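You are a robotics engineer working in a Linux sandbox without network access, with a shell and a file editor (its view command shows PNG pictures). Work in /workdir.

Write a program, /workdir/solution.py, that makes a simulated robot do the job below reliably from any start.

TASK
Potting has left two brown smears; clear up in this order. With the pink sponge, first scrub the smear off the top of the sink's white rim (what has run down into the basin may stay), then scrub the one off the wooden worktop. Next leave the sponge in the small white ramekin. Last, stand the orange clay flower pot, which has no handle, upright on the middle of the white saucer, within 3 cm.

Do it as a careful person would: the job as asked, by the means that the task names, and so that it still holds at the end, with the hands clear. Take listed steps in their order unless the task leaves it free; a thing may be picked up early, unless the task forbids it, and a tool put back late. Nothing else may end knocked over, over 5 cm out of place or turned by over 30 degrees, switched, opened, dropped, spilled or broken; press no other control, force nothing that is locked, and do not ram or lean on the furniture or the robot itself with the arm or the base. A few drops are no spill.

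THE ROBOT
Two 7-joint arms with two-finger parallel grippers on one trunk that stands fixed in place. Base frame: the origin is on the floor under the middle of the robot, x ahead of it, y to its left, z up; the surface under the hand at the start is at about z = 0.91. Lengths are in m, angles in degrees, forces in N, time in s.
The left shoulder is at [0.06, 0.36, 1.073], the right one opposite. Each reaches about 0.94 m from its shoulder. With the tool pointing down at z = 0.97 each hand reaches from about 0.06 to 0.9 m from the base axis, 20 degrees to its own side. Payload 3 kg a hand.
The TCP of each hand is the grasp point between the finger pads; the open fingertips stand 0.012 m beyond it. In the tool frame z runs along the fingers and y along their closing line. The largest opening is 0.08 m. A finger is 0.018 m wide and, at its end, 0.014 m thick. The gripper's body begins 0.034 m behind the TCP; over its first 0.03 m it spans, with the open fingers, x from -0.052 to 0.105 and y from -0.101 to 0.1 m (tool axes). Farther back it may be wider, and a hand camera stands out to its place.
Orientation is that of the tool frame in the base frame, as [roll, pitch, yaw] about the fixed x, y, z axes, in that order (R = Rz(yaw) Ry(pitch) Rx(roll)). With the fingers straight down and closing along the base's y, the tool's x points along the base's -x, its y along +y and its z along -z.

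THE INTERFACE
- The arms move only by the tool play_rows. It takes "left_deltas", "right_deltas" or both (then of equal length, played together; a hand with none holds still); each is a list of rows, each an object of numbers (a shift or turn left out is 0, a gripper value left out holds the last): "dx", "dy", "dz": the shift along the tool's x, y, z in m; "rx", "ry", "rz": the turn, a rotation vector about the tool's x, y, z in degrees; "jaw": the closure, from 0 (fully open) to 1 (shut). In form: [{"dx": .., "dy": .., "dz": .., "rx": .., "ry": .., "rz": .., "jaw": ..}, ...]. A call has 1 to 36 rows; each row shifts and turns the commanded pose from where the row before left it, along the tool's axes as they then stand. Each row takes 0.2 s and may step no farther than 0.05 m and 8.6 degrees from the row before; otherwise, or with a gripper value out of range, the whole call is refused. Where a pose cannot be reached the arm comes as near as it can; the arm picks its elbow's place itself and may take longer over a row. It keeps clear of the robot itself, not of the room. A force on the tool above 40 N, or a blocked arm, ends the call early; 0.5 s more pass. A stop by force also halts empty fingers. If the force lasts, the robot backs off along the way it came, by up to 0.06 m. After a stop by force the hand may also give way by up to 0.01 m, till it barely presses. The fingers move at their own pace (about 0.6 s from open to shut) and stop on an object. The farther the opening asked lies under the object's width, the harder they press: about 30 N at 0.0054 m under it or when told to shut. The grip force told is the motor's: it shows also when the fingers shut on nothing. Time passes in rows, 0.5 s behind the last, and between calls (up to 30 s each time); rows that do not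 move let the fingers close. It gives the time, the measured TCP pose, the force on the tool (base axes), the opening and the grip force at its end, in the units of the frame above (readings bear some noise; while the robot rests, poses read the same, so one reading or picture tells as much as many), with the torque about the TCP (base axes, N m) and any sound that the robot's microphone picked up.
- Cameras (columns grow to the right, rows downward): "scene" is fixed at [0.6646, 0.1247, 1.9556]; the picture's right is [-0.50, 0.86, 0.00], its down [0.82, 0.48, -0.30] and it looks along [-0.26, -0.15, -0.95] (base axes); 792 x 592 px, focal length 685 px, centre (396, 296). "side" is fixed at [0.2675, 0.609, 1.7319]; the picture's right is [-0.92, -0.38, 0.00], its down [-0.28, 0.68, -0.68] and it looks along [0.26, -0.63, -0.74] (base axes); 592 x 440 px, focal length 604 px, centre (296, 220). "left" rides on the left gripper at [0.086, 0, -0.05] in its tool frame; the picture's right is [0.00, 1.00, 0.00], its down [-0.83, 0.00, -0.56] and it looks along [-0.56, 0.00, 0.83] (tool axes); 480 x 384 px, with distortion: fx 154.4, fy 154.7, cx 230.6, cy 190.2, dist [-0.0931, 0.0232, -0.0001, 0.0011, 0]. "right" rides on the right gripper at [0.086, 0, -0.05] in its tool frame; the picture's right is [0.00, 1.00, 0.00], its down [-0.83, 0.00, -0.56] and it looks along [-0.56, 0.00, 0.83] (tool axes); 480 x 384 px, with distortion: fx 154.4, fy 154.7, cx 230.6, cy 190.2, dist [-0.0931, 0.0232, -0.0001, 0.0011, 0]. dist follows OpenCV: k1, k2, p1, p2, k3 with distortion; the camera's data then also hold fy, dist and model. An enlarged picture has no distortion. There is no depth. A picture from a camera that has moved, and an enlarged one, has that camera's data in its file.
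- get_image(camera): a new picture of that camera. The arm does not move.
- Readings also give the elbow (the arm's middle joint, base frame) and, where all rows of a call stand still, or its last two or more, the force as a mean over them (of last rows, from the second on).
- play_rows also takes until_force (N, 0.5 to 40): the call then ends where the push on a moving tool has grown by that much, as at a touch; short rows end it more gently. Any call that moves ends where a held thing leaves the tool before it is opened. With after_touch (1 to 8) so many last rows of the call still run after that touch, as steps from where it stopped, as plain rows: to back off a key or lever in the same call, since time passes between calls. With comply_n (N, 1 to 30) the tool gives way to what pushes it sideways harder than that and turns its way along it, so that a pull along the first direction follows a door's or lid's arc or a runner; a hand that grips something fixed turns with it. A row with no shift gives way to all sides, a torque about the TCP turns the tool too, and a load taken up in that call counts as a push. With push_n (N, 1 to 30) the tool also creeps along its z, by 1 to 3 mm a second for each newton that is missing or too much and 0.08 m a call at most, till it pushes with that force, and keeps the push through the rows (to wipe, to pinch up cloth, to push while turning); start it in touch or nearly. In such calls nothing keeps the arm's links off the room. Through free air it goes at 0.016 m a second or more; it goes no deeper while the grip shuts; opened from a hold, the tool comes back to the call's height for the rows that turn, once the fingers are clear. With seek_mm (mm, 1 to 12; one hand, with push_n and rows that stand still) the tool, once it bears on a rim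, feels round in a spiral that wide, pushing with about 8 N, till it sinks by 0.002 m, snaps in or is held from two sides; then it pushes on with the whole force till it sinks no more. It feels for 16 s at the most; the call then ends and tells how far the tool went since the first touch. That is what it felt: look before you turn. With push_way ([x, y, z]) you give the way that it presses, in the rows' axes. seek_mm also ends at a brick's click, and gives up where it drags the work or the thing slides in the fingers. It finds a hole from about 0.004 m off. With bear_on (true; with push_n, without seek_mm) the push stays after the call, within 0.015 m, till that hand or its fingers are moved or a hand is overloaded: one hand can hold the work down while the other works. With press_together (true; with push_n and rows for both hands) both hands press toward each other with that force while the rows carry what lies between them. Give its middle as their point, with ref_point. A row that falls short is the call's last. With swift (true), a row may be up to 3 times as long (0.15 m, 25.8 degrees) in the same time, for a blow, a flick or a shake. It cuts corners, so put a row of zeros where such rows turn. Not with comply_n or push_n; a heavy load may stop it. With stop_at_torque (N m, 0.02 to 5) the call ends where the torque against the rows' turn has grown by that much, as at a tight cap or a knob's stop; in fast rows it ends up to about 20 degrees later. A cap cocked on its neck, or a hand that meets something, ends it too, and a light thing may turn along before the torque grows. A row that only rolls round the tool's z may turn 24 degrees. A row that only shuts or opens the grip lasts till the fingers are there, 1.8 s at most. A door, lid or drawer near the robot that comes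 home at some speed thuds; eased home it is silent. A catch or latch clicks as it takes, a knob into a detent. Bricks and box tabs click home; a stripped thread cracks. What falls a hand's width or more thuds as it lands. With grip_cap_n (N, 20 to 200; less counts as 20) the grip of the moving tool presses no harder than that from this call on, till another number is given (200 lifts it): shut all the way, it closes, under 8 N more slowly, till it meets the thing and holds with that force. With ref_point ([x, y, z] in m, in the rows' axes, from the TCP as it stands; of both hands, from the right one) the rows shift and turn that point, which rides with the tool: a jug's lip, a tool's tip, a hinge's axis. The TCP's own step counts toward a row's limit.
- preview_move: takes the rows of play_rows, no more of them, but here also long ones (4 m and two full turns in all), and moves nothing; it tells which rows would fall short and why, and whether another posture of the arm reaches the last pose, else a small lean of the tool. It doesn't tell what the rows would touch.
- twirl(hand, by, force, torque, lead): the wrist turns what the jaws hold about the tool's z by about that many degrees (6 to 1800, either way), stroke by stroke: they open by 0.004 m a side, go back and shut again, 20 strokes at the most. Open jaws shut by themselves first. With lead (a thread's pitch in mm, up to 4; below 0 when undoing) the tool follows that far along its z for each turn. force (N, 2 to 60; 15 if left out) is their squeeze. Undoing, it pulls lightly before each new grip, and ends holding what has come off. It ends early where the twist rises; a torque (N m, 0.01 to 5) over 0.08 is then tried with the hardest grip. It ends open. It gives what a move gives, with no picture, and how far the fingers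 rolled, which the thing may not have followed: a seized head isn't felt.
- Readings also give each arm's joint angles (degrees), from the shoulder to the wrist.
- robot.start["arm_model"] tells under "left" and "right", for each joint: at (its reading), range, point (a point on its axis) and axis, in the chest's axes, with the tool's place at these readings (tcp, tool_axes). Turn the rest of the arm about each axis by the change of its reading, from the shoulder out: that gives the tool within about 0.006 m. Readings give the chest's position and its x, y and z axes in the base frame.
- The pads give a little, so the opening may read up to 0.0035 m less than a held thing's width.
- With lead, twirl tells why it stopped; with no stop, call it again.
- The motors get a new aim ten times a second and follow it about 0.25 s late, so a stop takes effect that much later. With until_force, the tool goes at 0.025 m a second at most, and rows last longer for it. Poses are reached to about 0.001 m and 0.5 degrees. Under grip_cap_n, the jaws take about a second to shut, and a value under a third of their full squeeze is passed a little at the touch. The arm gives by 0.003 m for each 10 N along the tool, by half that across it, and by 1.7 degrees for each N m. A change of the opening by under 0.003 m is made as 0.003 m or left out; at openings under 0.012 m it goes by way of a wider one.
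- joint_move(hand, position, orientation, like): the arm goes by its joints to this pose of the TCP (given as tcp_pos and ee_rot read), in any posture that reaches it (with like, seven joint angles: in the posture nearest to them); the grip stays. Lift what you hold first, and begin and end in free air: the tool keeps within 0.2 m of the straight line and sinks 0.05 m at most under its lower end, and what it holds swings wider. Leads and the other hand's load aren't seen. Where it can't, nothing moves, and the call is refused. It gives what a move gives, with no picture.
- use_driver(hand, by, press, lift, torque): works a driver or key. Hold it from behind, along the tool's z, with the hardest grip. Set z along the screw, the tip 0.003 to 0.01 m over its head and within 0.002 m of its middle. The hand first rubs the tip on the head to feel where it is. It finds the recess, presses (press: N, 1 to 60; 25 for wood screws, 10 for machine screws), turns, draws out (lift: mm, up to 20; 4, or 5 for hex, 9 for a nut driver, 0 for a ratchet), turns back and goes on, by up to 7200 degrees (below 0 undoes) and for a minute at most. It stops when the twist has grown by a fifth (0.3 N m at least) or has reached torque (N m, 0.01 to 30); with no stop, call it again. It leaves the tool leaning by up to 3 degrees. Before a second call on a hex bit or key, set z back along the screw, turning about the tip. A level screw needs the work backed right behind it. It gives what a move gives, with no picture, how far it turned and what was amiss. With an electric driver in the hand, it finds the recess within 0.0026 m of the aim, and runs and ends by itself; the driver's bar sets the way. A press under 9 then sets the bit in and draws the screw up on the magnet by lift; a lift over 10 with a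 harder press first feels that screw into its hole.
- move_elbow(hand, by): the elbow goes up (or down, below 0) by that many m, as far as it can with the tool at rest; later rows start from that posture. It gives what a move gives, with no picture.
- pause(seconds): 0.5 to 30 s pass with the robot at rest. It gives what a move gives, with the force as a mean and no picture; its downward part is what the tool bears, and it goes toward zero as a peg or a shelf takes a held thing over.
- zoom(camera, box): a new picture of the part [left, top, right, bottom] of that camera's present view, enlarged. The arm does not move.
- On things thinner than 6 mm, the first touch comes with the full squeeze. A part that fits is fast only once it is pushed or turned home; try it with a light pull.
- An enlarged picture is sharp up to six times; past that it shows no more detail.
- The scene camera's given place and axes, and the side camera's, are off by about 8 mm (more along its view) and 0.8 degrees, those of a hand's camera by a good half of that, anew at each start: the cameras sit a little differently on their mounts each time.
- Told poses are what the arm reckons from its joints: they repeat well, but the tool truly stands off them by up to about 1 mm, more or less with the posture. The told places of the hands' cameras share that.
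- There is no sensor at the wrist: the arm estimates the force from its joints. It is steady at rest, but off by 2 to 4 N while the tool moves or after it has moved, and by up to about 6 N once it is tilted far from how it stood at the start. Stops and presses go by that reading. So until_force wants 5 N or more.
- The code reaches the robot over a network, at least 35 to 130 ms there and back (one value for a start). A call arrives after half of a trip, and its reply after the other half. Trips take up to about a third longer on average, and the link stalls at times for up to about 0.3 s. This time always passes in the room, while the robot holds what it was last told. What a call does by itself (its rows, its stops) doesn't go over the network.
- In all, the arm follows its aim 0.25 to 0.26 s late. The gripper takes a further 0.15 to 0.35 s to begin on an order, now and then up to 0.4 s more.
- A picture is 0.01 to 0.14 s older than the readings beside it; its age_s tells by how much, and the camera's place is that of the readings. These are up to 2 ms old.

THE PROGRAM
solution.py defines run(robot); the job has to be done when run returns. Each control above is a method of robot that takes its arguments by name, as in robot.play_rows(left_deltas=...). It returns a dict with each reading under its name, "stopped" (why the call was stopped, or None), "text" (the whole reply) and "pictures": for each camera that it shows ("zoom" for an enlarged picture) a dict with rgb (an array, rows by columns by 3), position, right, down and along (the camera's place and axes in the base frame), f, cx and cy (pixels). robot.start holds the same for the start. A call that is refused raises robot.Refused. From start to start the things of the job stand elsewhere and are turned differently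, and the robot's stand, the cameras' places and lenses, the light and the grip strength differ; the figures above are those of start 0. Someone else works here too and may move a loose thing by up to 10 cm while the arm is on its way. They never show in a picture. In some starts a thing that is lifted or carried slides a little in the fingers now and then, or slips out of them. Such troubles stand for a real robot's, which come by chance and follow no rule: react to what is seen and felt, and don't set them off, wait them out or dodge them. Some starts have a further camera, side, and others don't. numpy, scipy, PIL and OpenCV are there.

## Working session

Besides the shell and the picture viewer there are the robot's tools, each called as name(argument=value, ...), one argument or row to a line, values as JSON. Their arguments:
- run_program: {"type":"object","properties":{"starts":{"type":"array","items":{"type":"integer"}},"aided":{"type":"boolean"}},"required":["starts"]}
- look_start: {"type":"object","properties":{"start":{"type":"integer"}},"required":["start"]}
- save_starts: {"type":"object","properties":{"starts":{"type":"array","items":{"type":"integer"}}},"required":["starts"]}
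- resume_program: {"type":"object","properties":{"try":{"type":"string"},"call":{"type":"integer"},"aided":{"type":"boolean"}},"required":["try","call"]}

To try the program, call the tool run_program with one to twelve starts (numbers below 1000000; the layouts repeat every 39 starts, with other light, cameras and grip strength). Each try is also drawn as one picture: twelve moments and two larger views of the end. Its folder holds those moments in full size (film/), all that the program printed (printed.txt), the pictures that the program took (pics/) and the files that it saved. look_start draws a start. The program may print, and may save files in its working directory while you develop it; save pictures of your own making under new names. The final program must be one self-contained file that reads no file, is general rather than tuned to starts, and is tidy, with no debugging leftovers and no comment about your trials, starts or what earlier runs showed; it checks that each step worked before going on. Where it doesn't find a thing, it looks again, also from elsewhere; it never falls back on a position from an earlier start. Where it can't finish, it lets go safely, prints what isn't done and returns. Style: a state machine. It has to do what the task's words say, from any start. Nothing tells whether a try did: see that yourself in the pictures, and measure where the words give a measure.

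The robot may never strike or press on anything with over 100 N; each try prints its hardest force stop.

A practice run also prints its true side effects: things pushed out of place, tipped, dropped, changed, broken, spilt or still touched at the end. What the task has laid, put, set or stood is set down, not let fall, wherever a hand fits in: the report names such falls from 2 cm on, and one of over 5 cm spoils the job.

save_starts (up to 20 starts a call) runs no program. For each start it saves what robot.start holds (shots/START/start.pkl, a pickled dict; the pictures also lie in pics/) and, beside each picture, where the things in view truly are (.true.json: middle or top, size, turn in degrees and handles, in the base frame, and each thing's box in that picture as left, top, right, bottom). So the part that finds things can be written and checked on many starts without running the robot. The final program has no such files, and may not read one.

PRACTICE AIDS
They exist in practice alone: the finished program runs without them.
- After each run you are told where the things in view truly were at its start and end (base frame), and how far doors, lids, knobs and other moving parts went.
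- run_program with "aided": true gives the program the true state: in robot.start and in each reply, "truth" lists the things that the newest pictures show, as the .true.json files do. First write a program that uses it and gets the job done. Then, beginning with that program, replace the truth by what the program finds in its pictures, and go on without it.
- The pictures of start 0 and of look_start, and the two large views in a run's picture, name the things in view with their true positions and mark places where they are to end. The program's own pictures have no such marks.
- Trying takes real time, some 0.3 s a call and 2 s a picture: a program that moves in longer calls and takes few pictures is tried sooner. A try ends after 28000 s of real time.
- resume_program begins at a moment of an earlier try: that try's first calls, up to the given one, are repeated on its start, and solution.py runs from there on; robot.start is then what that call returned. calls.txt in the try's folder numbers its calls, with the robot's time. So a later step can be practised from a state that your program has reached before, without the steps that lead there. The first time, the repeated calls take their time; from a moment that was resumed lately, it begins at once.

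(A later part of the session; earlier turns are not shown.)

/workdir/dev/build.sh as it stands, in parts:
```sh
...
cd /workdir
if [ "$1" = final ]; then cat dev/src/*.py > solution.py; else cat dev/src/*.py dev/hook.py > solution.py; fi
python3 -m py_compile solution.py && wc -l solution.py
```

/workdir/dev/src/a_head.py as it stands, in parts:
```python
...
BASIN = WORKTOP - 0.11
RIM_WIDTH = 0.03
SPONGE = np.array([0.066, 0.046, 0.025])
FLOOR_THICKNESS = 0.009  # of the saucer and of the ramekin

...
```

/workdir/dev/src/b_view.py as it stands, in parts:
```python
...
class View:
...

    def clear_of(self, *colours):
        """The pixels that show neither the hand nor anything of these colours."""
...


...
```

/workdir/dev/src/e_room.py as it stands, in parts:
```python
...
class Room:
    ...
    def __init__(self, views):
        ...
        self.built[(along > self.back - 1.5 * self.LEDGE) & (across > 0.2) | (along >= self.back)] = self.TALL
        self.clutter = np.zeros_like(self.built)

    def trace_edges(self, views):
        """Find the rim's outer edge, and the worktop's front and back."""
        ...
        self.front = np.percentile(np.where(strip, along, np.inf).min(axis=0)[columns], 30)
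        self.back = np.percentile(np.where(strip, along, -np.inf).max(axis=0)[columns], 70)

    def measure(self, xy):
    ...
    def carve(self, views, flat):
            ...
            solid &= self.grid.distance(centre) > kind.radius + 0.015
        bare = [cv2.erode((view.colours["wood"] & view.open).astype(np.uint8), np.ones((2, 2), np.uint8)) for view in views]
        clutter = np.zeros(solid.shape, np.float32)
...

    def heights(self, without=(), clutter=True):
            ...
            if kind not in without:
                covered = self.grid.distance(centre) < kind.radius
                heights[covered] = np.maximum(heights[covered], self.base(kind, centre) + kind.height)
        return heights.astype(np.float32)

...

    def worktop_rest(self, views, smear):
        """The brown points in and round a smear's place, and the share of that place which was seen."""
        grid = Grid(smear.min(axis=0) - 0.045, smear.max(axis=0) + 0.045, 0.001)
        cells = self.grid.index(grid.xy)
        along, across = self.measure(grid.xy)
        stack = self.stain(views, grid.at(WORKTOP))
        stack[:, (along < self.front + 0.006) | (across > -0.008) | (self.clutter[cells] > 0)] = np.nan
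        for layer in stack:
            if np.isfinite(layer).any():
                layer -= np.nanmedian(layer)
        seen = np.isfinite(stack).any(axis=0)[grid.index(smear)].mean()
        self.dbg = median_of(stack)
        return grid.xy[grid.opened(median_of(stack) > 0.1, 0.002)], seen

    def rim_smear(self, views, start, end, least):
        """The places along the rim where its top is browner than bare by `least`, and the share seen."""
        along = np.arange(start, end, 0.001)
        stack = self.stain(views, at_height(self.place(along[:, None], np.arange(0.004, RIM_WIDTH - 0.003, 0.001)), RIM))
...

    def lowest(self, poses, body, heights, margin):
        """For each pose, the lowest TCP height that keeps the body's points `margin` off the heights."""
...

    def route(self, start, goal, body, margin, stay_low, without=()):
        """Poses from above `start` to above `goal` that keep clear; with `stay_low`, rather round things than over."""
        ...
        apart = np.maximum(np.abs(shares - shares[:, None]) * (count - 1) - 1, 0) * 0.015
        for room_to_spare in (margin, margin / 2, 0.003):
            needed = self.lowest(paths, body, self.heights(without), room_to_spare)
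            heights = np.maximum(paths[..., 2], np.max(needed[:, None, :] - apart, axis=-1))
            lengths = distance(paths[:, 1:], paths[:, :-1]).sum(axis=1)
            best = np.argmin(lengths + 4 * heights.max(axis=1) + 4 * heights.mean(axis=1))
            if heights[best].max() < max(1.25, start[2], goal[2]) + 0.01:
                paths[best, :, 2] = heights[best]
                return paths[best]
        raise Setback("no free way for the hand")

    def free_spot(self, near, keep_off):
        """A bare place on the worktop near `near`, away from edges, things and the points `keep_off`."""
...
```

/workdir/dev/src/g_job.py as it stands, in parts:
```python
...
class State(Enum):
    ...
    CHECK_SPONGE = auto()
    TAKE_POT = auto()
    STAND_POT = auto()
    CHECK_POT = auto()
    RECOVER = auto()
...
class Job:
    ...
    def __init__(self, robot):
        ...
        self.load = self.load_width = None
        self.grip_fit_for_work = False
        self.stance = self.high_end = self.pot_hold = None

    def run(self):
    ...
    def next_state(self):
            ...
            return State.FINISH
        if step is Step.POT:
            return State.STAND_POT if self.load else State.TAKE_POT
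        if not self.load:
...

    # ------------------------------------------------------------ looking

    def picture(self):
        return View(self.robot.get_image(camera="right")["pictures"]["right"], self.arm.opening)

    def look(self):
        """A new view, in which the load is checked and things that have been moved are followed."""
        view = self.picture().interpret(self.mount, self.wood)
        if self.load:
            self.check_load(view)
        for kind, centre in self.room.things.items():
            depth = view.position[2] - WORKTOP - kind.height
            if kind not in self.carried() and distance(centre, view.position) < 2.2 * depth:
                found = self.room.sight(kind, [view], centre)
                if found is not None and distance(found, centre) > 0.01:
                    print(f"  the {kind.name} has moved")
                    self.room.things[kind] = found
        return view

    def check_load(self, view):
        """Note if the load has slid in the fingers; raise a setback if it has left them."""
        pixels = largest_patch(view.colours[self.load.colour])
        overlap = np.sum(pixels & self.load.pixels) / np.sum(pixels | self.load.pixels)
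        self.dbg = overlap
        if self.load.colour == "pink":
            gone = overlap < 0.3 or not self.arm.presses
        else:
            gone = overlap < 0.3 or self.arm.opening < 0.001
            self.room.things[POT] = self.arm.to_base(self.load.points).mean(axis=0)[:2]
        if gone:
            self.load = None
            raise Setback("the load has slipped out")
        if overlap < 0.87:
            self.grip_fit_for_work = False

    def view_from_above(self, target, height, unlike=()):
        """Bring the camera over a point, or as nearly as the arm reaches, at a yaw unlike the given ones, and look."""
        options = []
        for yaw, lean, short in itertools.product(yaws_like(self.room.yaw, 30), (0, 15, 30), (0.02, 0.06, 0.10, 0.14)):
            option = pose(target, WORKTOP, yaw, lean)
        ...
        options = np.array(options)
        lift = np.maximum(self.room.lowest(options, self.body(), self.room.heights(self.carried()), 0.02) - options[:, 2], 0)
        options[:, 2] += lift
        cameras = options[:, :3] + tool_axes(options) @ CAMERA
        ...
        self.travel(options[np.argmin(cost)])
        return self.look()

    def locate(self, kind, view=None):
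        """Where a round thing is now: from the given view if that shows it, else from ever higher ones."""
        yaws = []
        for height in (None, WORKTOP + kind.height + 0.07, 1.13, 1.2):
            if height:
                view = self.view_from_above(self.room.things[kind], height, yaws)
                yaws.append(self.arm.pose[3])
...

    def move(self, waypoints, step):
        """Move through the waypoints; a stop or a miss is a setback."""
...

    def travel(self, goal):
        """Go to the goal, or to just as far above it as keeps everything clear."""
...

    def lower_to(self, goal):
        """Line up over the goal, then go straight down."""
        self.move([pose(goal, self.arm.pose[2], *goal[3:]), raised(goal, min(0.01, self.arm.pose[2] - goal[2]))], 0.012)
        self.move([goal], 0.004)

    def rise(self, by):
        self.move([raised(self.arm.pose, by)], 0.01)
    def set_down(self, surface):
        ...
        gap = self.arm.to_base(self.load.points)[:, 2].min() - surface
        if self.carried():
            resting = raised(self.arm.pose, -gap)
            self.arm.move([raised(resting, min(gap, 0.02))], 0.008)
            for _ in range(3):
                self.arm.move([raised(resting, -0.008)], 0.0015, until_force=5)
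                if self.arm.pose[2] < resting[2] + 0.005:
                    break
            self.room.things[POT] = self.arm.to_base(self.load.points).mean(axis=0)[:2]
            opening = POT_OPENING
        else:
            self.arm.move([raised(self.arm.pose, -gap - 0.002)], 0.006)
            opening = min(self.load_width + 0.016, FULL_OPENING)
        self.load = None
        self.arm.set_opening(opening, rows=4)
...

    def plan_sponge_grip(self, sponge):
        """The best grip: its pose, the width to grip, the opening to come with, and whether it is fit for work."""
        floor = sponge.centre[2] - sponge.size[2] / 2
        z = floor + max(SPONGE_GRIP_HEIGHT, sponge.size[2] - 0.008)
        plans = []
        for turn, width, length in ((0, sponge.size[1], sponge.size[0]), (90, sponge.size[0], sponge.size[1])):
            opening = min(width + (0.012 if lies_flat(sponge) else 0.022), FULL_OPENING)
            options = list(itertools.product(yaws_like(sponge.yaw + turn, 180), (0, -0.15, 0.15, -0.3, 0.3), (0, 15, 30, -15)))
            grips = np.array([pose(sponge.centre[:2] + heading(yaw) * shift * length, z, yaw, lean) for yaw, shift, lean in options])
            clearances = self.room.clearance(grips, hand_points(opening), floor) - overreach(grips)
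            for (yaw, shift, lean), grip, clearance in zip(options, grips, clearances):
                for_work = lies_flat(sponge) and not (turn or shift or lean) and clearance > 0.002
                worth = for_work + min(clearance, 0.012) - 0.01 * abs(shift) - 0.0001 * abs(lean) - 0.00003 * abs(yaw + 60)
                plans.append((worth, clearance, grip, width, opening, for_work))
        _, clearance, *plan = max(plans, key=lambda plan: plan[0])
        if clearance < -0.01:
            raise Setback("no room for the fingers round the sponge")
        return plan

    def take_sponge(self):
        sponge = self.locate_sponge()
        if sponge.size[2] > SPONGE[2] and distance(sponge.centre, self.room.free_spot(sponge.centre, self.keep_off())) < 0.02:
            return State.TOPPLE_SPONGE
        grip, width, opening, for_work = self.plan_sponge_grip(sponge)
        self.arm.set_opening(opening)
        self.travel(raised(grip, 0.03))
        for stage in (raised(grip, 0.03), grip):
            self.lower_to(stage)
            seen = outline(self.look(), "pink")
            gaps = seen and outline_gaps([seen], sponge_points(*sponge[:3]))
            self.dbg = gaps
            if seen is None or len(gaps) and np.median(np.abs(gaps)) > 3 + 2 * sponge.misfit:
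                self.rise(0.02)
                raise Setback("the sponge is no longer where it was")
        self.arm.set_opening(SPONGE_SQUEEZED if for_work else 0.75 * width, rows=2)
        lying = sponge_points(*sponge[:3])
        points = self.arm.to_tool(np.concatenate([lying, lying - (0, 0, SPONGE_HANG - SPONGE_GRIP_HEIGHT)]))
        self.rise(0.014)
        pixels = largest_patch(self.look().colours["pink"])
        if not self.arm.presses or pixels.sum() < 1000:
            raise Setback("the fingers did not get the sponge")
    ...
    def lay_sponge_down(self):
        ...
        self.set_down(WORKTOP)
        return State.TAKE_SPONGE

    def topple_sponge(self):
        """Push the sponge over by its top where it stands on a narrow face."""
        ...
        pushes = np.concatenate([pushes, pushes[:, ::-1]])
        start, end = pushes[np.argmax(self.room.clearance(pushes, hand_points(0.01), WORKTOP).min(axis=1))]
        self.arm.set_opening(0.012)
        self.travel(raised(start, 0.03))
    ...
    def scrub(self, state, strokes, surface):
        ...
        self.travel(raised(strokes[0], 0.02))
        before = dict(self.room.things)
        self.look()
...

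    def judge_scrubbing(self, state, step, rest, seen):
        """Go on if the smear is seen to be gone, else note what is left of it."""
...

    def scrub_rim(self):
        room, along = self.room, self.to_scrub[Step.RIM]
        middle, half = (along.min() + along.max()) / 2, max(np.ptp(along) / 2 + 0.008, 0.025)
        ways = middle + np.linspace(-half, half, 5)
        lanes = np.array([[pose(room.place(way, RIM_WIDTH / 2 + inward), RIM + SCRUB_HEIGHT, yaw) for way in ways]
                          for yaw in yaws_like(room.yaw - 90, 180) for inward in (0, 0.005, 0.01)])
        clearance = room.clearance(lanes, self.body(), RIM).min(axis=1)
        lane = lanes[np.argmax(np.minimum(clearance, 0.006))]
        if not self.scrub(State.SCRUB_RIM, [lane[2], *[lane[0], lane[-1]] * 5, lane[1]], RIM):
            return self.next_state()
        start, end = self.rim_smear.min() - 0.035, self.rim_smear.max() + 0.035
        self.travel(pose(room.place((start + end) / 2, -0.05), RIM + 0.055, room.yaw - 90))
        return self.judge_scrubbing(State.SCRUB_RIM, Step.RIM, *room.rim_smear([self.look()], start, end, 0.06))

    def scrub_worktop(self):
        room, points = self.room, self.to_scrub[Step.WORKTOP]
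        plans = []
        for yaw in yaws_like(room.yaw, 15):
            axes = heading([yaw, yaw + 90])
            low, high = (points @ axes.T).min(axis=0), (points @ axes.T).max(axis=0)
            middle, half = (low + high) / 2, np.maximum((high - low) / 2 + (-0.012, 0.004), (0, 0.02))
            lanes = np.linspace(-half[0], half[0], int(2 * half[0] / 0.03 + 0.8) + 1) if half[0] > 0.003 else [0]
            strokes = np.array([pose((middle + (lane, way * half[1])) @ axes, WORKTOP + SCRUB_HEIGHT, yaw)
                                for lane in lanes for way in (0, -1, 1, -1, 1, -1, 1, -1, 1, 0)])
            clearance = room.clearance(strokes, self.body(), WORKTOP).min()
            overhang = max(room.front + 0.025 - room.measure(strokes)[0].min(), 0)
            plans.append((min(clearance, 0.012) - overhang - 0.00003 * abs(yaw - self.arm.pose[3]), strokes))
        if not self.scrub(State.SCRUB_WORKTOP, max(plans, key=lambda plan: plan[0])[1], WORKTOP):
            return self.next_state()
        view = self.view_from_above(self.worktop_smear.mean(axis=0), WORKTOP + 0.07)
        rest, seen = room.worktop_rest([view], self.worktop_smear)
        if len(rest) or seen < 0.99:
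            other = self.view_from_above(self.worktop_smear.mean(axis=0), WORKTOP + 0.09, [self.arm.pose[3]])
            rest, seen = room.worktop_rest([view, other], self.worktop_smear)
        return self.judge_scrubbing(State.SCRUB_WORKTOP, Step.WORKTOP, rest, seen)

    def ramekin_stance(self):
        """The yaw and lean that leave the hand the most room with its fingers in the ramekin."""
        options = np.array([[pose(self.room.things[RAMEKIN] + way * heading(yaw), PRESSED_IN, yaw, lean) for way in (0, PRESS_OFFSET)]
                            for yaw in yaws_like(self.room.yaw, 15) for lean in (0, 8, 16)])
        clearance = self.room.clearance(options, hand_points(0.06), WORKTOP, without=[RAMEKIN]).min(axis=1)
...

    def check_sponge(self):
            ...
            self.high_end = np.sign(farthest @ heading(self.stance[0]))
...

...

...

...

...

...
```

View /workdir/view/v.png

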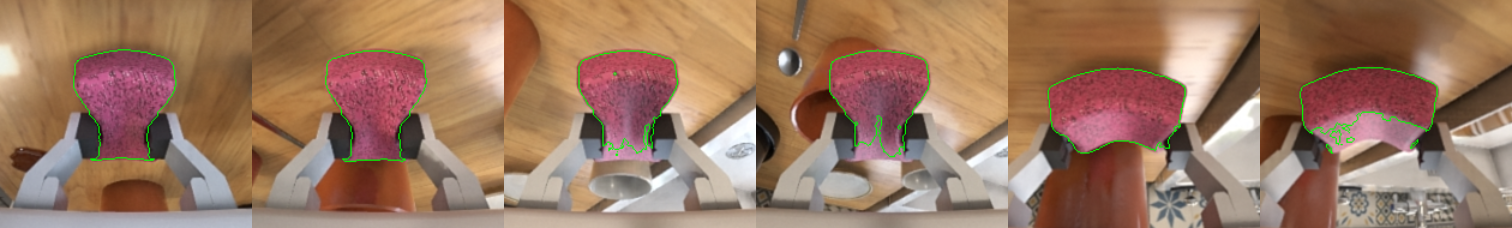

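```bash
cd /workdir && cat > dev/t17.py <<'E'
import sys,glob,re; sys.path.insert(0,'/workdir/dev')
from t11 import *
for d in sys.argv[1:]:
    ref=None; out=[]
    for f in sorted(glob.glob(d+'/v*.pkl')):
        v,r=view(f)
        if v is None: continue
        op=r['right_opening']
        if r['right_grip_force']<.7 or op<.001: ref=None; continue
        col='clay' if op<.012 else 'pink'
        m=S.largest_patch(v.colours[col]); n=m.copy(); n[int(v.centre[1]+.25*v.focal[1]):]=0
        if ref is None: ref=(m,n); out.append('| %s %d'%(col,n.sum())); continue
        iou=lambda a,b:(a&b).sum()/max((a|b).sum(),1)
        out.append('%s:%.2f/%.2f'%(f[-6:-4],iou(m,ref[0]),iou(n,ref[1])))
    print(d[-7:],' '.join(out)[:420])
E
python3 dev/t17.py runs/015_start{5,14,8,26,13,24,34} runs/014_start{0,20}
cat > dev/t18.py <<'E'
import sys; sys.path.insert(0,'/workdir/dev')
from t16 import *
import cv2
ims=[]
for d in sys.argv[1:]:
    views,room,T=survey(d)
    st=S.layers(views,room.grid.at(S.WORKTOP+.003),lambda v:v.colours['wood'])
    m=np.nanmean(st,0)
    im=np.dstack([np.nan_to_num(m)*255]*3).astype(np.uint8)
    im[(S.median_of(st,upper=True)<.5)]=(0,0,255)
    ims.append(cv2.resize(im[20:260,10:260][::-1,::-1],None,fx=1.4,fy=1.4))
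    print(d,'front %.3f'%(room.front+room.origin[0]-T['pink sponge'][0]))
cv2.imwrite('/workdir/view/v.png',np.hstack(ims))
E
python3 dev/t18.py runs/015_start{5,14,30,34} 2>&1 | grep -v Warn
```

```text
_start5 | pink 3534 11:0.98/0.99 12:0.98/0.98 13:0.98/0.99 14:0.97/0.97 15:0.88/0.96 16:0.88/0.96 17:0.75/0.86 18:0.95/0.94 | pink 8734 25:0.98/0.98
start14 | pink 2975 29:0.71/0.98 | pink 2820 34:0.97/0.98 | pink 2770 39:0.98/0.99 | pink 2805 44:0.97/0.99 | pink 2584 49:0.98/0.99 | pink 2900 54:0.97/0.98 55:0.97/0.98 56:0.97/0.97 57:0.98/0.98 58:0.90/0.97 59:0.93/0.96 60:0.61/0.57 | clay 10857 67:0.85/0.91 68:0.85/0.92 69:0.86/0.92
_start8 | pink 2654 11:0.97/0.97 12:0.97/0.96 13:0.97/0.98 14:0.97/0.98 15:0.97/0.96 16:0.96/0.93 17:0.66/0.57 | clay 14224 24:0.97/0.97 25:0.98/0.97 26:0.98/0.97
start26 | pink 2429 11:0.98/0.99 | pink 2436 16:0.97/0.98 17:0.97/0.97 18:0.98/0.98 19:0.97/0.98 20:0.97/0.98 21:0.96/0.96 22:0.69/0.72 | clay 9311 29:0.96/0.97 30:0.96/0.97 31:0.96/0.97
start13 | pink 2232 11:0.97/0.98 | pink 2377 16:0.99/0.98 17:0.98/0.98 18:0.99/0.98 19:0.98/0.98 20:0.98/0.98 21:0.97/0.96 22:0.66/0.68 | clay 9000 29:0.95/0.96 30:0.97/0.96 31:0.97/0.96
start24 | pink 2827 11:0.97/0.98 | pink 3068 16:0.97/0.98 17:0.97/0.97 18:0.97/0.97 19:0.97/0.98 20:0.96/0.97 21:0.96/0.96 22:0.69/0.76 | clay 11207 29:0.83/0.91 30:0.83/0.92 31:0.83/0.92
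start34 | pink 2645 11:0.98/0.99 12:0.97/0.97 13:0.98/0.99 14:0.98/0.99 15:0.98/0.99 16:0.96/0.94 17:0.67/0.70 | clay 10721 24:0.96/0.96 25:0.93/0.95 26:0.94/0.95
_start0 | pink 2286 11:0.98/0.98 12:0.98/0.99 13:0.98/0.98 14:0.98/0.99 15:0.97/0.98 16:0.95/0.94 17:0.71/0.72 | clay 8020 32:0.96/0.97 33:0.97/0.97 34:0.97/0.97
start20 | pink 2421 11:0.95/0.96 | pink 3482 16:0.99/0.99 17:0.98/0.98 18:0.98/0.98 19:0.98/0.98 20:0.98/0.97 21:0.97/0.97 22:0.70/0.74 | clay 10245 32:0.95/0.95 33:0.94/0.95 34:0.95/0.94
  m=np.nanmean(st,0)
runs/015_start5 front -0.157
runs/015_start14 front -0.160
runs/015_start30 front -0.157
runs/015_start34 front -0.158
```

View /workdir/view/v.png

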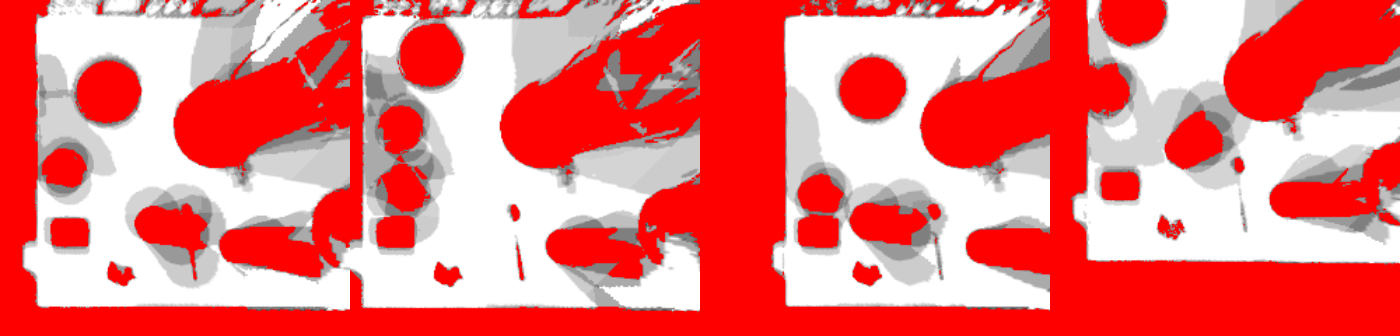

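```bash
cd /workdir && cp -r dev/src dev/src_015 && python3 - <<'E'
import re
def sub(f,a,b,n=1):
    p='dev/src/'+f; s=open(p).read()
    assert s.count(a)>=1,(f,a[:60]); assert n==0 or s.count(a)==n,(f,a[:60],s.count(a))
    open(p,'w').write(s.replace(a,b))
def between(f,a,b,new):
    p='dev/src/'+f; s=open(p).read()
    i=s.index(a); j=s.index(b,i)
    open(p,'w').write(s[:i]+new+s[j:])

sub('a_head.py','RIM_WIDTH = 0.03\n','RIM_WIDTH = 0.03\nWORKTOP_DEPTH = 0.615\n')
# ---- room
sub('e_room.py','''        self.clutter = np.zeros_like(self.built)
''','''        self.clutter = np.zeros_like(self.built)
        self.littered = np.zeros_like(self.worktop)
''')
sub('e_room.py','''        self.back = np.percentile(np.where(strip, along, -np.inf).max(axis=0)[columns], 70)
''','''        self.back = self.front + WORKTOP_DEPTH
''')
sub('e_room.py','''        bare = [cv2.erode(''','''        wood = layers(views, self.grid.at(WORKTOP + 0.003), lambda view: view.colours["wood"])
        self.littered = solid & (np.sum(wood < 0.5, axis=0) >= np.sum(wood >= 0.5, axis=0))
        bare = [cv2.erode(''')
sub('e_room.py','''covered = self.grid.distance(centre) < kind.radius
''','''covered = self.grid.distance(centre) < kind.radius + 0.004 * (kind is POT)
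''')
between('e_room.py','    def worktop_rest(','    def rim_smear(','''    def worktop_rest(self, views, smear):
        """The brown points in and round a smear's place, and the share of that place which was seen."""
        grid = Grid(smear.min(axis=0) - 0.045, smear.max(axis=0) + 0.045, 0.001)
        along, across = self.measure(grid.xy)
        stack = self.stain(views, grid.at(WORKTOP))
        stack[:, (along < self.front + 0.006) | (across > -0.008) | (self.clutter[self.grid.index(grid.xy)] > 0)] = np.nan
        for layer in stack:
            if np.isfinite(layer).any():
                layer -= np.nanmedian(layer)
        elsewhere = np.ones(grid.x.shape, bool)
        elsewhere[grid.index(smear)] = False
        seen = np.isfinite(stack).any(axis=0)[~elsewhere].mean()
        least = np.where(ndimage.distance_transform_edt(elsewhere) * grid.cell < 0.01, 0.1, 0.18)
        self.dbg = median_of(stack)
        return grid.xy[grid.opened(median_of(stack) > least, 0.002)], seen

''')
between('e_room.py','    def lowest(','    def route(','''    def lowest(self, poses, body, heights, margins):
        """For each margin and pose, the lowest TCP height that keeps the body's points that far off the heights."""
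        points = body @ np.swapaxes(tool_axes(poses), -1, -2)
        cells = self.grid.index(points[..., :2] + poses[..., None, :2])
        return [np.max(cv2.dilate(heights, self.grid.disc(2 * margin))[cells] - points[..., 2], axis=-1) + 0.8 * margin
                for margin in margins]

    def clearance(self, poses, body, floor, without=()):
        """How far the body stays from all that is higher than `floor`, up to 18 mm; minus infinity if it collides."""
        heights = self.heights(without)
        heights[heights < floor + 0.002] = 0
        margins = (0, 0.003, 0.006, 0.009, 0.012, 0.018)
        clearance = np.full(poses.shape[:-1], -np.inf)
        for margin, lowest in zip(margins, self.lowest(poses, body, heights, margins)):
            clearance[lowest <= poses[..., 2]] = margin
        return clearance

''')
sub('e_room.py','''        for room_to_spare in (margin, margin / 2, 0.003):
            needed = self.lowest(paths, body, self.heights(without), room_to_spare)
''','''        for needed in self.lowest(paths, body, self.heights(without), (margin, margin / 2, 0.003)):
''')
p='dev/src/e_room.py'; s=open(p).read(); s=s[:s.index('    def free_spot(')]+'''    def space(self, keep_off=(), without=()):
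        """For each cell, how far round it the worktop is bare and free of the points `keep_off`."""
        bare = (np.abs(self.heights(without) - WORKTOP) < 0.002) & ~self.littered
        for points in keep_off:
            bare[self.grid.index(points)] = False
        return ndimage.distance_transform_edt(bare) * self.grid.cell

    def best_spots(self, worth, count=25):
        """The places, spread over a coarse lattice, where the map `worth` is highest."""
        worth = (worth - (self.grid.distance(SHOULDER) > 0.72))[::6, ::6]
        return self.grid.xy[::6, ::6].reshape(-1, 2)[np.argsort(-worth.ravel())[:count]]
'''
open(p,'w').write(s)

# ---- job
sub('g_job.py','''    TAKE_POT = auto()
''','''    TAKE_POT = auto()
    SET_POT_ASIDE = auto()
''')
sub('g_job.py','''        self.grip_fit_for_work = False
        self.stance = self.high_end = self.pot_hold = None
''','''        self.grip_fit_for_work = self.pot_in_the_way = False
        self.high_end = self.pot_hold = None
''')
between('g_job.py','        if step is Step.POT:\n','    # ------------------------------------------------------------ looking','''        if self.carried():
            return State.SET_POT_ASIDE if self.pot_in_the_way else State.STAND_POT
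        if step is Step.POT or self.pot_in_the_way:
            return State.LAY_SPONGE_DOWN if self.load else State.TAKE_POT
        if not self.load:
            return State.TAKE_SPONGE if self.high_end is None else State.CHECK_SPONGE
        if not self.grip_fit_for_work:
            return State.LAY_SPONGE_DOWN
        return {Step.RIM: State.SCRUB_RIM, Step.WORKTOP: State.SCRUB_WORKTOP, Step.SPONGE: State.LEAVE_SPONGE}[step]

''')
between('g_job.py','    def picture(self):','    def view_from_above(','''    def picture(self):
        return View(self.robot.get_image(camera="right")["pictures"]["right"], self.arm.opening)

    def glance(self):
        return self.picture().interpret(self.mount, self.wood)

    def look(self):
        """A new view, in which the load is checked; it is a setback if a thing has been moved."""
        view = self.glance()
        if self.load:
            self.check_load(view)
        for kind, centre in self.room.things.items():
            depth = view.position[2] - WORKTOP - kind.height
            if kind not in self.carried() and distance(centre, view.position) < 2.2 * depth:
                found = self.room.sight(kind, [view], centre)
                if found is not None and distance(found, centre) > 0.008:
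                    self.room.things[kind] = found
                    raise Setback(f"the {kind.name} has moved")
        return view

    def check_load(self, view):
        """Note if the load has slid in the fingers; raise a setback if it has left them."""
        pixels = view.near_side(self.load.colour)
        overlap = np.sum(pixels & self.load.pixels) / max(np.sum(pixels | self.load.pixels), 1)
        self.dbg = overlap
        if self.load.colour == "pink":
            gone = overlap < 0.2 or not self.arm.presses
        else:
            gone = overlap < 0.2 or self.arm.opening < 0.001
            self.room.things[POT] = self.arm.to_base(self.load.points).mean(axis=0)[:2]
        if gone:
            self.load = None
            raise Setback("the load has slipped out")
        if overlap < 0.87:
            self.grip_fit_for_work = False

''')
sub('b_view.py','''    def clear_of(self''','''    def near_side(self, colour):
        """The pixels of the largest patch of a colour that lie on the camera's side of the fingers."""
        pixels = self.colours[colour].copy()
        pixels[int(self.centre[1] + 0.25 * self.focal[1]):] = False
        return largest_patch(pixels)

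    def clear_of(self''')
sub('g_job.py','''        lift = np.maximum(self.room.lowest(options, self.body(), self.room.heights(self.carried()), 0.02) - options[:, 2], 0)
''','''        lowest, = self.room.lowest(options, self.body(), self.room.heights(self.carried()), [0.02])
        lift = np.maximum(lowest - options[:, 2], 0)
''')
between('g_job.py','    def move(self, waypoints, step):','    def travel(','''    def choose(self, options, worth, body, floor, without=()):
        """The index of the best option (a row of poses) by its worth and its clearance.

        It is a setback if none keeps clear; if only the pot hinders, that has to make way.
        """
        def merit(absent):
            clearance = self.room.clearance(options, body, floor, absent).min(axis=-1)
            return np.minimum(clearance, 0.012) + worth - 3 * overreach(options).max(axis=-1)

        merits = merit(without)
        if not np.isfinite(merits.max()):
            self.pot_in_the_way |= POT not in without and np.isfinite(merit((*without, POT)).max())
            raise Setback("there is no room for the hand")
        return np.argmax(merits)

    def move(self, waypoints, step, **options):
        """Move through the waypoints; a stop or a miss is a setback."""
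        stopped = self.arm.move(waypoints, step, **options)
        if self.load and self.load.colour == "pink":
            self.sponge = self.sponge._replace(centre=self.arm.pose[:3])
        if stopped:
            raise Setback(stopped)
        if np.linalg.norm((self.arm.pose - waypoints[-1])[:3]) > 0.012:
            raise Setback("the hand did not get to its place")

''')
between('g_job.py','    def lower_to(','    def rise(','''    def lower_to(self, goal):
        """Line up over the goal, then go straight down; gently, in case something is under the hand."""
        self.move([pose(goal, self.arm.pose[2], *goal[3:]), goal], 0.004, until_force=15)

''')
between('g_job.py','    def plan_sponge_grip(','    def topple_sponge(','''    def plan_sponge_grip(self, sponge):
        """The best grip: its pose, the width to grip, the opening to come with, and whether it is fit for work."""
        floor = sponge.centre[2] - sponge.size[2] / 2
        z = floor + max(SPONGE_GRIP_HEIGHT, sponge.size[2] - 0.008)
        widths = sponge.size[[1, 0]]
        openings = np.minimum(widths + (0.012 if lies_flat(sponge) else 0.022), FULL_OPENING)
        side, yaw, shift, lean = np.array([(side, *rest) for side in (0, 1) for rest in itertools.product(
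            yaws_like(sponge.yaw + 90 * side, 180), (0, -0.15, 0.15, -0.3, 0.3), (0, 15, 30, -15))]).T
        side = side.astype(int)
        grips = np.column_stack([at_height(sponge.centre[:2] + heading(yaw) * (shift * sponge.size[side])[:, None], z), yaw, lean])
        hands = np.array([hand_points(opening) for opening in openings])[side, None]
        square = lies_flat(sponge) & (side == 0) & (shift == 0) & (lean == 0)
        worth = 0.01 * square - 0.01 * np.abs(shift) - 0.0001 * np.abs(lean) - 0.00003 * np.abs(yaw + 60)
        best = self.choose(grips[:, None], worth + 0.003 * square, hands, floor)
        return grips[best], widths[side[best]], openings[side[best]], square[best]

    def take_sponge(self):
        sponge = self.locate_sponge()
        if sponge.size[2] > SPONGE[2] and self.room.space()[self.room.grid.index(sponge.centre)] > 0.04:
            return State.TOPPLE_SPONGE
        grip, width, opening, for_work = self.plan_sponge_grip(sponge)
        self.arm.set_opening(opening)
        self.travel(raised(grip, 0.03))
        for stage in (raised(grip, 0.03), grip):
            self.lower_to(stage)
            seen = outline(self.look(), "pink")
            gaps = seen and outline_gaps([seen], sponge_points(*sponge[:3]))
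            self.dbg = gaps
            if seen is None or len(gaps) and np.median(np.abs(gaps)) > 3 + 2 * sponge.misfit:
                raise Setback("the sponge is no longer where it was")
        self.arm.set_opening(SPONGE_SQUEEZED if for_work else 0.75 * width, rows=2)
        lying = sponge_points(*sponge[:3])
        points = self.arm.to_tool(np.concatenate([lying, lying - (0, 0, SPONGE_HANG - SPONGE_GRIP_HEIGHT)]))
        self.rise(0.014)
        pixels = self.glance().near_side("pink")
        if not self.arm.presses or pixels.sum() < 500:
            raise Setback("the fingers did not get the sponge")
        self.load, self.load_width, self.grip_fit_for_work = Load("pink", points, pixels), width, for_work
        return self.next_state()

    def dirt(self):
        """The smears that are still there, each as points in the floor plane."""
        places = {Step.RIM: self.room.place(self.rim_smear, RIM_WIDTH / 2), Step.WORKTOP: self.worktop_smear}
        return [points for step, points in places.items() if step not in self.done]

    def lay_sponge_down(self):
        """Lay the sponge where there is room to take it anew, squarely and by its width."""
        room, here = self.room, self.arm.pose
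        space = np.minimum(room.space(self.dirt()), 0.06)
        if self.pot_in_the_way:
            space += 0.5 * np.minimum(room.grid.distance(room.things[POT]), 0.14)
        across = 0 if self.load_width < SPONGE[0] else 90
        options = []
        for spot, yaw in itertools.product(room.best_spots(space - 0.1 * room.grid.distance(here)), yaws_like(here[3], 15)):
            laying = pose(spot, WORKTOP + SPONGE_GRIP_HEIGHT, yaw, here[4])
            options.extend([laying, pose(spot, laying[2], again)] for again in yaws_like(yaw + across, 180))
        options = np.array(options)
        worth = space[room.grid.index(options[:, 0])] - 0.05 * distance(options[:, 0], here) - 0.00005 * np.abs(options[:, 0, 3] - here[3])
        self.travel(options[self.choose(options, worth, hand_points(FULL_OPENING), WORKTOP), 0])
        self.look()
        self.set_down(WORKTOP)
        return self.next_state()

''')
between('g_job.py','        start, end = pushes[','        self.arm.set_opening(0.012)','''        start, end = pushes[self.choose(pushes, 0, hand_points(0.01), WORKTOP)]
''')
between('g_job.py','        before = dict(self.room.things)','    def judge_scrubbing(','''        self.look()
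        if not self.grip_fit_for_work:
            raise Setback("the sponge has slid in the fingers")
        self.lower_to(strokes[0])
        self.move(strokes[1:], 0.0125)
        self.rise(0.02)

''')
between('g_job.py','    def scrub_rim(','    def check_sponge(','''    def scrub_rim(self):
        room, along = self.room, self.to_scrub[Step.RIM]
        middle, half = (along.min() + along.max()) / 2, max(np.ptp(along) / 2 + 0.008, 0.025)
        yaw, inward, short = np.array(list(itertools.product(yaws_like(room.yaw - 90, 180), (0, 0.005, 0.01, 0.015), (0, 0.02)))).T
        lanes = np.array([[pose(room.place(way, RIM_WIDTH / 2 + inward[i]), RIM + SCRUB_HEIGHT, yaw[i])
                           for way in np.linspace(middle - half, middle + half - short[i], 5)] for i in range(len(yaw))])
        lane = lanes[self.choose(lanes, -0.9 * inward - 0.5 * short - 0.00003 * np.abs(yaw + 90), self.body(), RIM)]
        self.scrub(State.SCRUB_RIM, [lane[2], *[lane[0], lane[-1]] * 5, lane[1]], RIM)
        start, end = self.rim_smear.min() - 0.035, self.rim_smear.max() + 0.035
        self.travel(pose(room.place((start + end) / 2, -0.05), RIM + 0.055, room.yaw - 90))
        return self.judge_scrubbing(State.SCRUB_RIM, Step.RIM, *room.rim_smear([self.look()], start, end, 0.06))

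    def scrub_worktop(self):
        """Scrub to and fro across the sponge's length, in as many lanes as the smear needs."""
        room, points = self.room, self.to_scrub[Step.WORKTOP]
        patches, worth = [], []
        for yaw, inset in itertools.product(yaws_like(room.yaw, 15), (0.012, 0.022)):
            axes = heading([yaw, yaw + 90])
            low, high = (points @ axes.T).min(axis=0), (points @ axes.T).max(axis=0)
            half = np.maximum((high - low) / 2 + (-inset, 0.004), (0, 0.02))
            patches.append([pose(((low + high) / 2 + half * corner) @ axes, WORKTOP + SCRUB_HEIGHT, yaw)
                            for corner in itertools.product((-1, 1), (-1, 0, 1))])
            overhang = max(room.front + 0.025 - room.measure(patches[-1])[0].min(), 0)
            worth.append(-overhang - 0.4 * inset - 0.00003 * abs(yaw - self.arm.pose[3]))
        first, last = np.split(np.array(patches[self.choose(np.array(patches), np.array(worth), self.body(), WORKTOP)]), 2)
        width = distance(first[1], last[1])
        lanes = np.linspace(first, last, int(width / 0.03 + 0.8) + 1) if width > 0.006 else [(first + last) / 2]
        self.scrub(State.SCRUB_WORKTOP, [stop for lane in lanes for stop in (lane[1], *[lane[0], lane[2]] * 4, lane[1])], WORKTOP)
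        view = self.view_from_above(self.worktop_smear.mean(axis=0), WORKTOP + 0.07)
        rest, seen = room.worktop_rest([view], self.worktop_smear)
        if len(rest) or seen < 0.99:
            other = self.view_from_above(self.worktop_smear.mean(axis=0), WORKTOP + 0.09, [self.arm.pose[3]])
            rest, seen = room.worktop_rest([view, other], self.worktop_smear)
        return self.judge_scrubbing(State.SCRUB_WORKTOP, Step.WORKTOP, rest, seen)

    def leave_sponge(self):
        """Lower the sponge into the ramekin's mouth and open there: inside, the fingers have no room to open.

        The sponge is longer than the ramekin is wide. Set a little forward, it stays up at its far end.
        """
        options = np.array([[pose(self.room.things[RAMEKIN] + way * heading(yaw), PRESSED_IN, yaw, lean) for way in (0, PRESS_OFFSET)]
                            for yaw in yaws_like(self.room.yaw, 15) for lean in (0, 8, 16)])
        worth = -0.001 * options[:, 0, 4] - 0.00003 * np.abs(options[:, 0, 3] + 75)
        yaw, lean = options[self.choose(options, worth, hand_points(0.06), WORKTOP, [RAMEKIN]), 0, 3:]
        release = LIP + FINGERTIP + 0.002
        ahead = 0.003 * heading(yaw)
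        self.travel(pose(self.room.things[RAMEKIN] + ahead, release + 0.03, yaw, lean))
        for z in (release + 0.018, release):
            spot = self.locate(RAMEKIN, self.look()) + ahead
            if not self.grip_fit_for_work or distance(spot, self.arm.pose) > 0.008:
                return self.next_state()
            self.lower_to(pose(spot, z, yaw, lean))
        found = self.room.sight(RAMEKIN, [self.glance()], self.room.things[RAMEKIN])
        if found is not None and distance(found, self.arm.pose) > 0.02:
            self.room.things[RAMEKIN] = found
            raise Setback("the ramekin has moved")
        self.load, self.high_end = None, yaw
        self.arm.set_opening(0.06, rows=5)
        self.move([raised(self.arm.pose, 0.031)], 0.005)
        return State.PRESS_SPONGE_IN

    def press_sponge_in(self):
        """Press the sponge's high end down into the ramekin with the shut fingertips."""
        self.arm.set_opening(0.0)
        aside = PRESS_OFFSET * heading(self.high_end)
        options = np.array([[pose(self.room.things[RAMEKIN] + aside, PRESSED_IN, yaw, lean)]
                            for yaw in yaws_like(self.high_end, 180) for lean in (0, 8, 16, -8)])
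        worth = -0.001 * np.abs(options[:, 0, 4]) - 0.0001 * np.abs(options[:, 0, 3] - self.arm.pose[3])
        press = options[self.choose(options, worth, self.body(), WORKTOP, [RAMEKIN]), 0]
        self.travel(raised(press, 0.05))
        press[:2] = self.locate(RAMEKIN, self.look()) + aside
        if distance(press, self.arm.pose) < 0.008:
            self.lower_to(raised(press, 0.03))
            self.move([press], 0.003)
            self.move([raised(press, 0.05)], 0.008)
        return State.CHECK_SPONGE

''')
sub('g_job.py','''> 0.02:
            return State.TAKE_SPONGE
''','''> 0.02:
            self.high_end = None
            return State.TAKE_SPONGE
''')
sub('g_job.py','''            self.high_end = np.sign(farthest @ heading(self.stance[0]))
''','''            self.high_end += 180 * (farthest @ heading(self.high_end) < 0)
''')
between('g_job.py','    def pot_grips(','    def hanging_pot(','''    def pot_grips(self, centre, side, lean):
        """Poses that pinch the wall on one side of a pot standing at `centre`, and what each is worth."""
        z = self.room.base(POT, centre) + POT.height - POT_GRIP_DEPTH
        grips = np.array([pose(centre + side * POT_WALL * heading(yaw + 90), z, yaw, lean) for yaw in yaws_like(0, 10)])
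        clearance = self.room.clearance(grips, hand_points(POT_OPENING), WORKTOP, without=[POT])
        return grips, clearance - 3 * overreach(grips) - 0.2 * overreach(grips, spare=0.04) - 0.00002 * np.abs(grips[:, 3] - 20)

    def place_for_pot(self):
        """Where the pot is to go: on the saucer, or aside, away from the work that is still to do."""
        room = self.room
        if not self.pot_in_the_way:
            return room.things[SAUCER]
        work = [room.things[RAMEKIN], self.sponge.centre, *(points.mean(axis=0) for points in self.dirt())]
        apart = np.min([room.grid.distance(point) for point in work], axis=0)
        space = room.space([*self.dirt(), sponge_points(*self.sponge[:3])], without=[POT])
        worth = 4 * np.minimum(space, POT.radius + 0.02) + np.minimum(apart, 0.15) - 0.1 * room.grid.distance(room.things[POT])
        return room.best_spots(worth, 1)[0]

    def take_pot(self):
        self.arm.set_opening(POT_OPENING)
        centre = self.locate(POT)
        if distance(centre, self.room.things[SAUCER]) < 0.015 and not self.pot_in_the_way:
            return State.CHECK_POT
        plans, place = [], self.place_for_pot()
        for side, lean in itertools.product((1, -1), POT_LEANS):
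            grips, worth = self.pot_grips(centre, side, lean)
            there, worth_there = self.pot_grips(place, side, lean)
            worth -= 0.00003 * np.abs(grips[:, 3] - there[np.argmax(worth_there), 3])
            plans.append((worth.max() + worth_there.max() + 0.002 * side - 0.0001 * lean, (side, lean), grips[np.argmax(worth)]))
        worth, self.pot_hold, grip = max(plans, key=lambda plan: plan[0])
        if not np.isfinite(worth):
            raise Setback("there is no room to take the pot")
        self.travel(raised(grip, 0.05))
        foot = at_height(centre, self.room.base(POT, centre))
        for stage in (raised(grip, 0.032), grip):
            self.lower_to(stage)
            seen = fit_pot(self.look(), foot, np.zeros(2))
            self.dbg = seen and (seen.foot - foot, seen[1:])
            if seen is None or distance(seen.foot, foot) > 0.01 or seen.misfit > 2.5:
                raise Setback("the pot is no longer where it was")
        self.arm.set_opening(0.0, rows=3)
        self.load = Load("clay", self.arm.to_tool(pot_points(foot, np.zeros(2))), None)
        self.rise(0.014)
        if not 0.001 < self.arm.opening < 0.012:
            self.load = None
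            raise Setback("the fingers did not get the pot's wall")
        self.note_hang(self.glance())
        return self.next_state()

''')
sub('g_job.py','largest_patch(view.colours["clay"]))','view.near_side("clay"))')
between('g_job.py','    def stand_pot(','        for gap in (0.012','''    def carry_pot_to(self, place):
        grips, worth = self.pot_grips(place, *self.pot_hold)
        if not np.isfinite(worth.max()):
            raise Setback("there is no room to stand the pot")
        self.travel(grips[np.argmax(worth - 0.00003 * np.abs(grips[:, 3] - self.arm.pose[3]))])

    def set_pot_aside(self):
        self.carry_pot_to(self.place_for_pot())
        self.note_hang(self.look())
        self.set_down(WORKTOP)
        self.pot_in_the_way = False
        self.locate(POT)
        return self.next_state()

    def stand_pot(self):
        saucer = self.room.things[SAUCER]
        self.carry_pot_to(saucer)
''')
sub('g_job.py','''        if self.load:
            self.look()
        elif self.room:
            self.arm.move([raised(self.arm.pose, 0.02)], 0.01)
''','''        if self.room:
            self.arm.move([raised(self.arm.pose, 0.01 if self.load else 0.035)], 0.01)
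        if self.load:
            self.look()
''')
sub('g_job.py','''                self.travel(pose(self.room.free_spot(self.arm.pose, np.empty((0, 2))), WORKTOP, *self.arm.pose[3:]))
''','''                space = np.minimum(self.room.space(without=self.carried()), 0.1)
                spot, = self.room.best_spots(space - 0.1 * self.room.grid.distance(self.arm.pose), 1)
                self.travel(pose(spot, WORKTOP, *self.arm.pose[3:]))
''')
sub('g_job.py','''            opening = min(self.load_width + 0.016, FULL_OPENING)
''','''            self.sponge = self.sponge._replace(centre=self.arm.to_base(self.load.points).mean(axis=0))
            opening = min(self.load_width + 0.016, FULL_OPENING)
''')
E
dev/build.sh && python3 -m pyflakes solution.py 2>/dev/null | head
```

```text
1465 solution.py
```

```bash
cd /workdir && cat > dev/ed.py <<'E'
def sub(f,a,b,n=1):
    p='/workdir/dev/src/'+f; s=open(p).read()
    assert s.count(a)>=1,(f,a[:60]); assert n==0 or s.count(a)==n,(f,a[:60],s.count(a))
    open(p,'w').write(s.replace(a,b))
def between(f,a,b,new):
    p='/workdir/dev/src/'+f; s=open(p).read()
    i=s.index(a); j=s.index(b,i) if b else len(s)
    open(p,'w').write(s[:i]+new+s[j:])
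E
python3 - <<'E'
import sys; sys.path.insert(0,'/workdir/dev')
from ed import *
sub('g_job.py','worth + 0.003 * square, hands','worth, hands')
sub('e_room.py','def route(self, start, goal, body, margin, stay_low, without=()):','def route(self, start, goal, body, heights, margin, stay_low):')
sub('e_room.py','''        for needed in self.lowest(paths, body, self.heights(without), (margin, margin / 2, 0.003)):
            heights = np.maximum(paths[..., 2], np.max(needed[:, None, :] - apart, axis=-1))
            lengths = distance(paths[:, 1:], paths[:, :-1]).sum(axis=1)
            best = np.argmin(lengths + 4 * heights.max(axis=1) + 4 * heights.mean(axis=1))
            if heights[best].max() < max(1.25, start[2], goal[2]) + 0.01:
                paths[best, :, 2] = heights[best]
''','''        lengths = distance(paths[:, 1:], paths[:, :-1]).sum(axis=1)
        for needed in self.lowest(paths, body, heights, (margin, margin / 2, 0.003)):
            levels = np.maximum(paths[..., 2], np.max(needed[:, None, :] - apart, axis=-1))
            best = np.argmin(lengths + 4 * levels.max(axis=1) + 4 * levels.mean(axis=1))
            if levels[best].max() < max(1.25, start[2], goal[2]) + 0.01:
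                paths[best, :, 2] = levels[best]
''')
between('g_job.py','''        if self.load:
            self.move(self.room.route(''','    def lower_to(','''        heights = self.room.heights(self.carried())
        if self.carried() and self.pot_in_the_way:
            under_sponge = self.room.grid.distance(self.sponge.centre) < 0.04
            heights[under_sponge] = np.maximum(heights[under_sponge], WORKTOP + self.sponge.size[2])
        if self.load:
            self.move(self.room.route(self.arm.pose, goal, self.body(), heights, 0.015, stay_low=True), 0.025)
        else:
            path = self.room.route(self.arm.pose, goal, self.body(), heights, 0.024, stay_low=False)
            self.move([*path[:-1:2], path[-1]], 0.045)

''')
E
dev/build.sh; grep -n "stance\|free_spot\|keep_off()" solution.py | grep -v distance; sed -n '/def scrub(self/,/def judge/p' solution.py
```

```text
1469 solution.py
1427:    if isinstance(v, np.ndarray) and v.size > 8: return 'arr%s med|.|=%.3f max=%.3f' % (v.shape, np.median(np.abs(v)), v.max())
1432:        if isinstance(v, np.ndarray) and v.ndim == 2: np.save('map%03d_%s.npy' % (_N[0], fr.name), v.astype(np.float32))
    def scrub(self, state, strokes, surface):
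        """Press the sponge on at the first pose and scrub through the others; further tries press harder."""
        strokes = np.array(strokes)
        strokes[:, 2] = surface + SCRUB_HEIGHT - 0.001 * min(self.visits[state] - 1, 3)
        self.travel(raised(strokes[0], 0.02))
        self.look()
        if not self.grip_fit_for_work:
            raise Setback("the sponge has slid in the fingers")
        self.lower_to(strokes[0])
        self.move(strokes[1:], 0.0125)
        self.rise(0.02)

    def judge_scrubbing(self, state, step, rest, seen):
```

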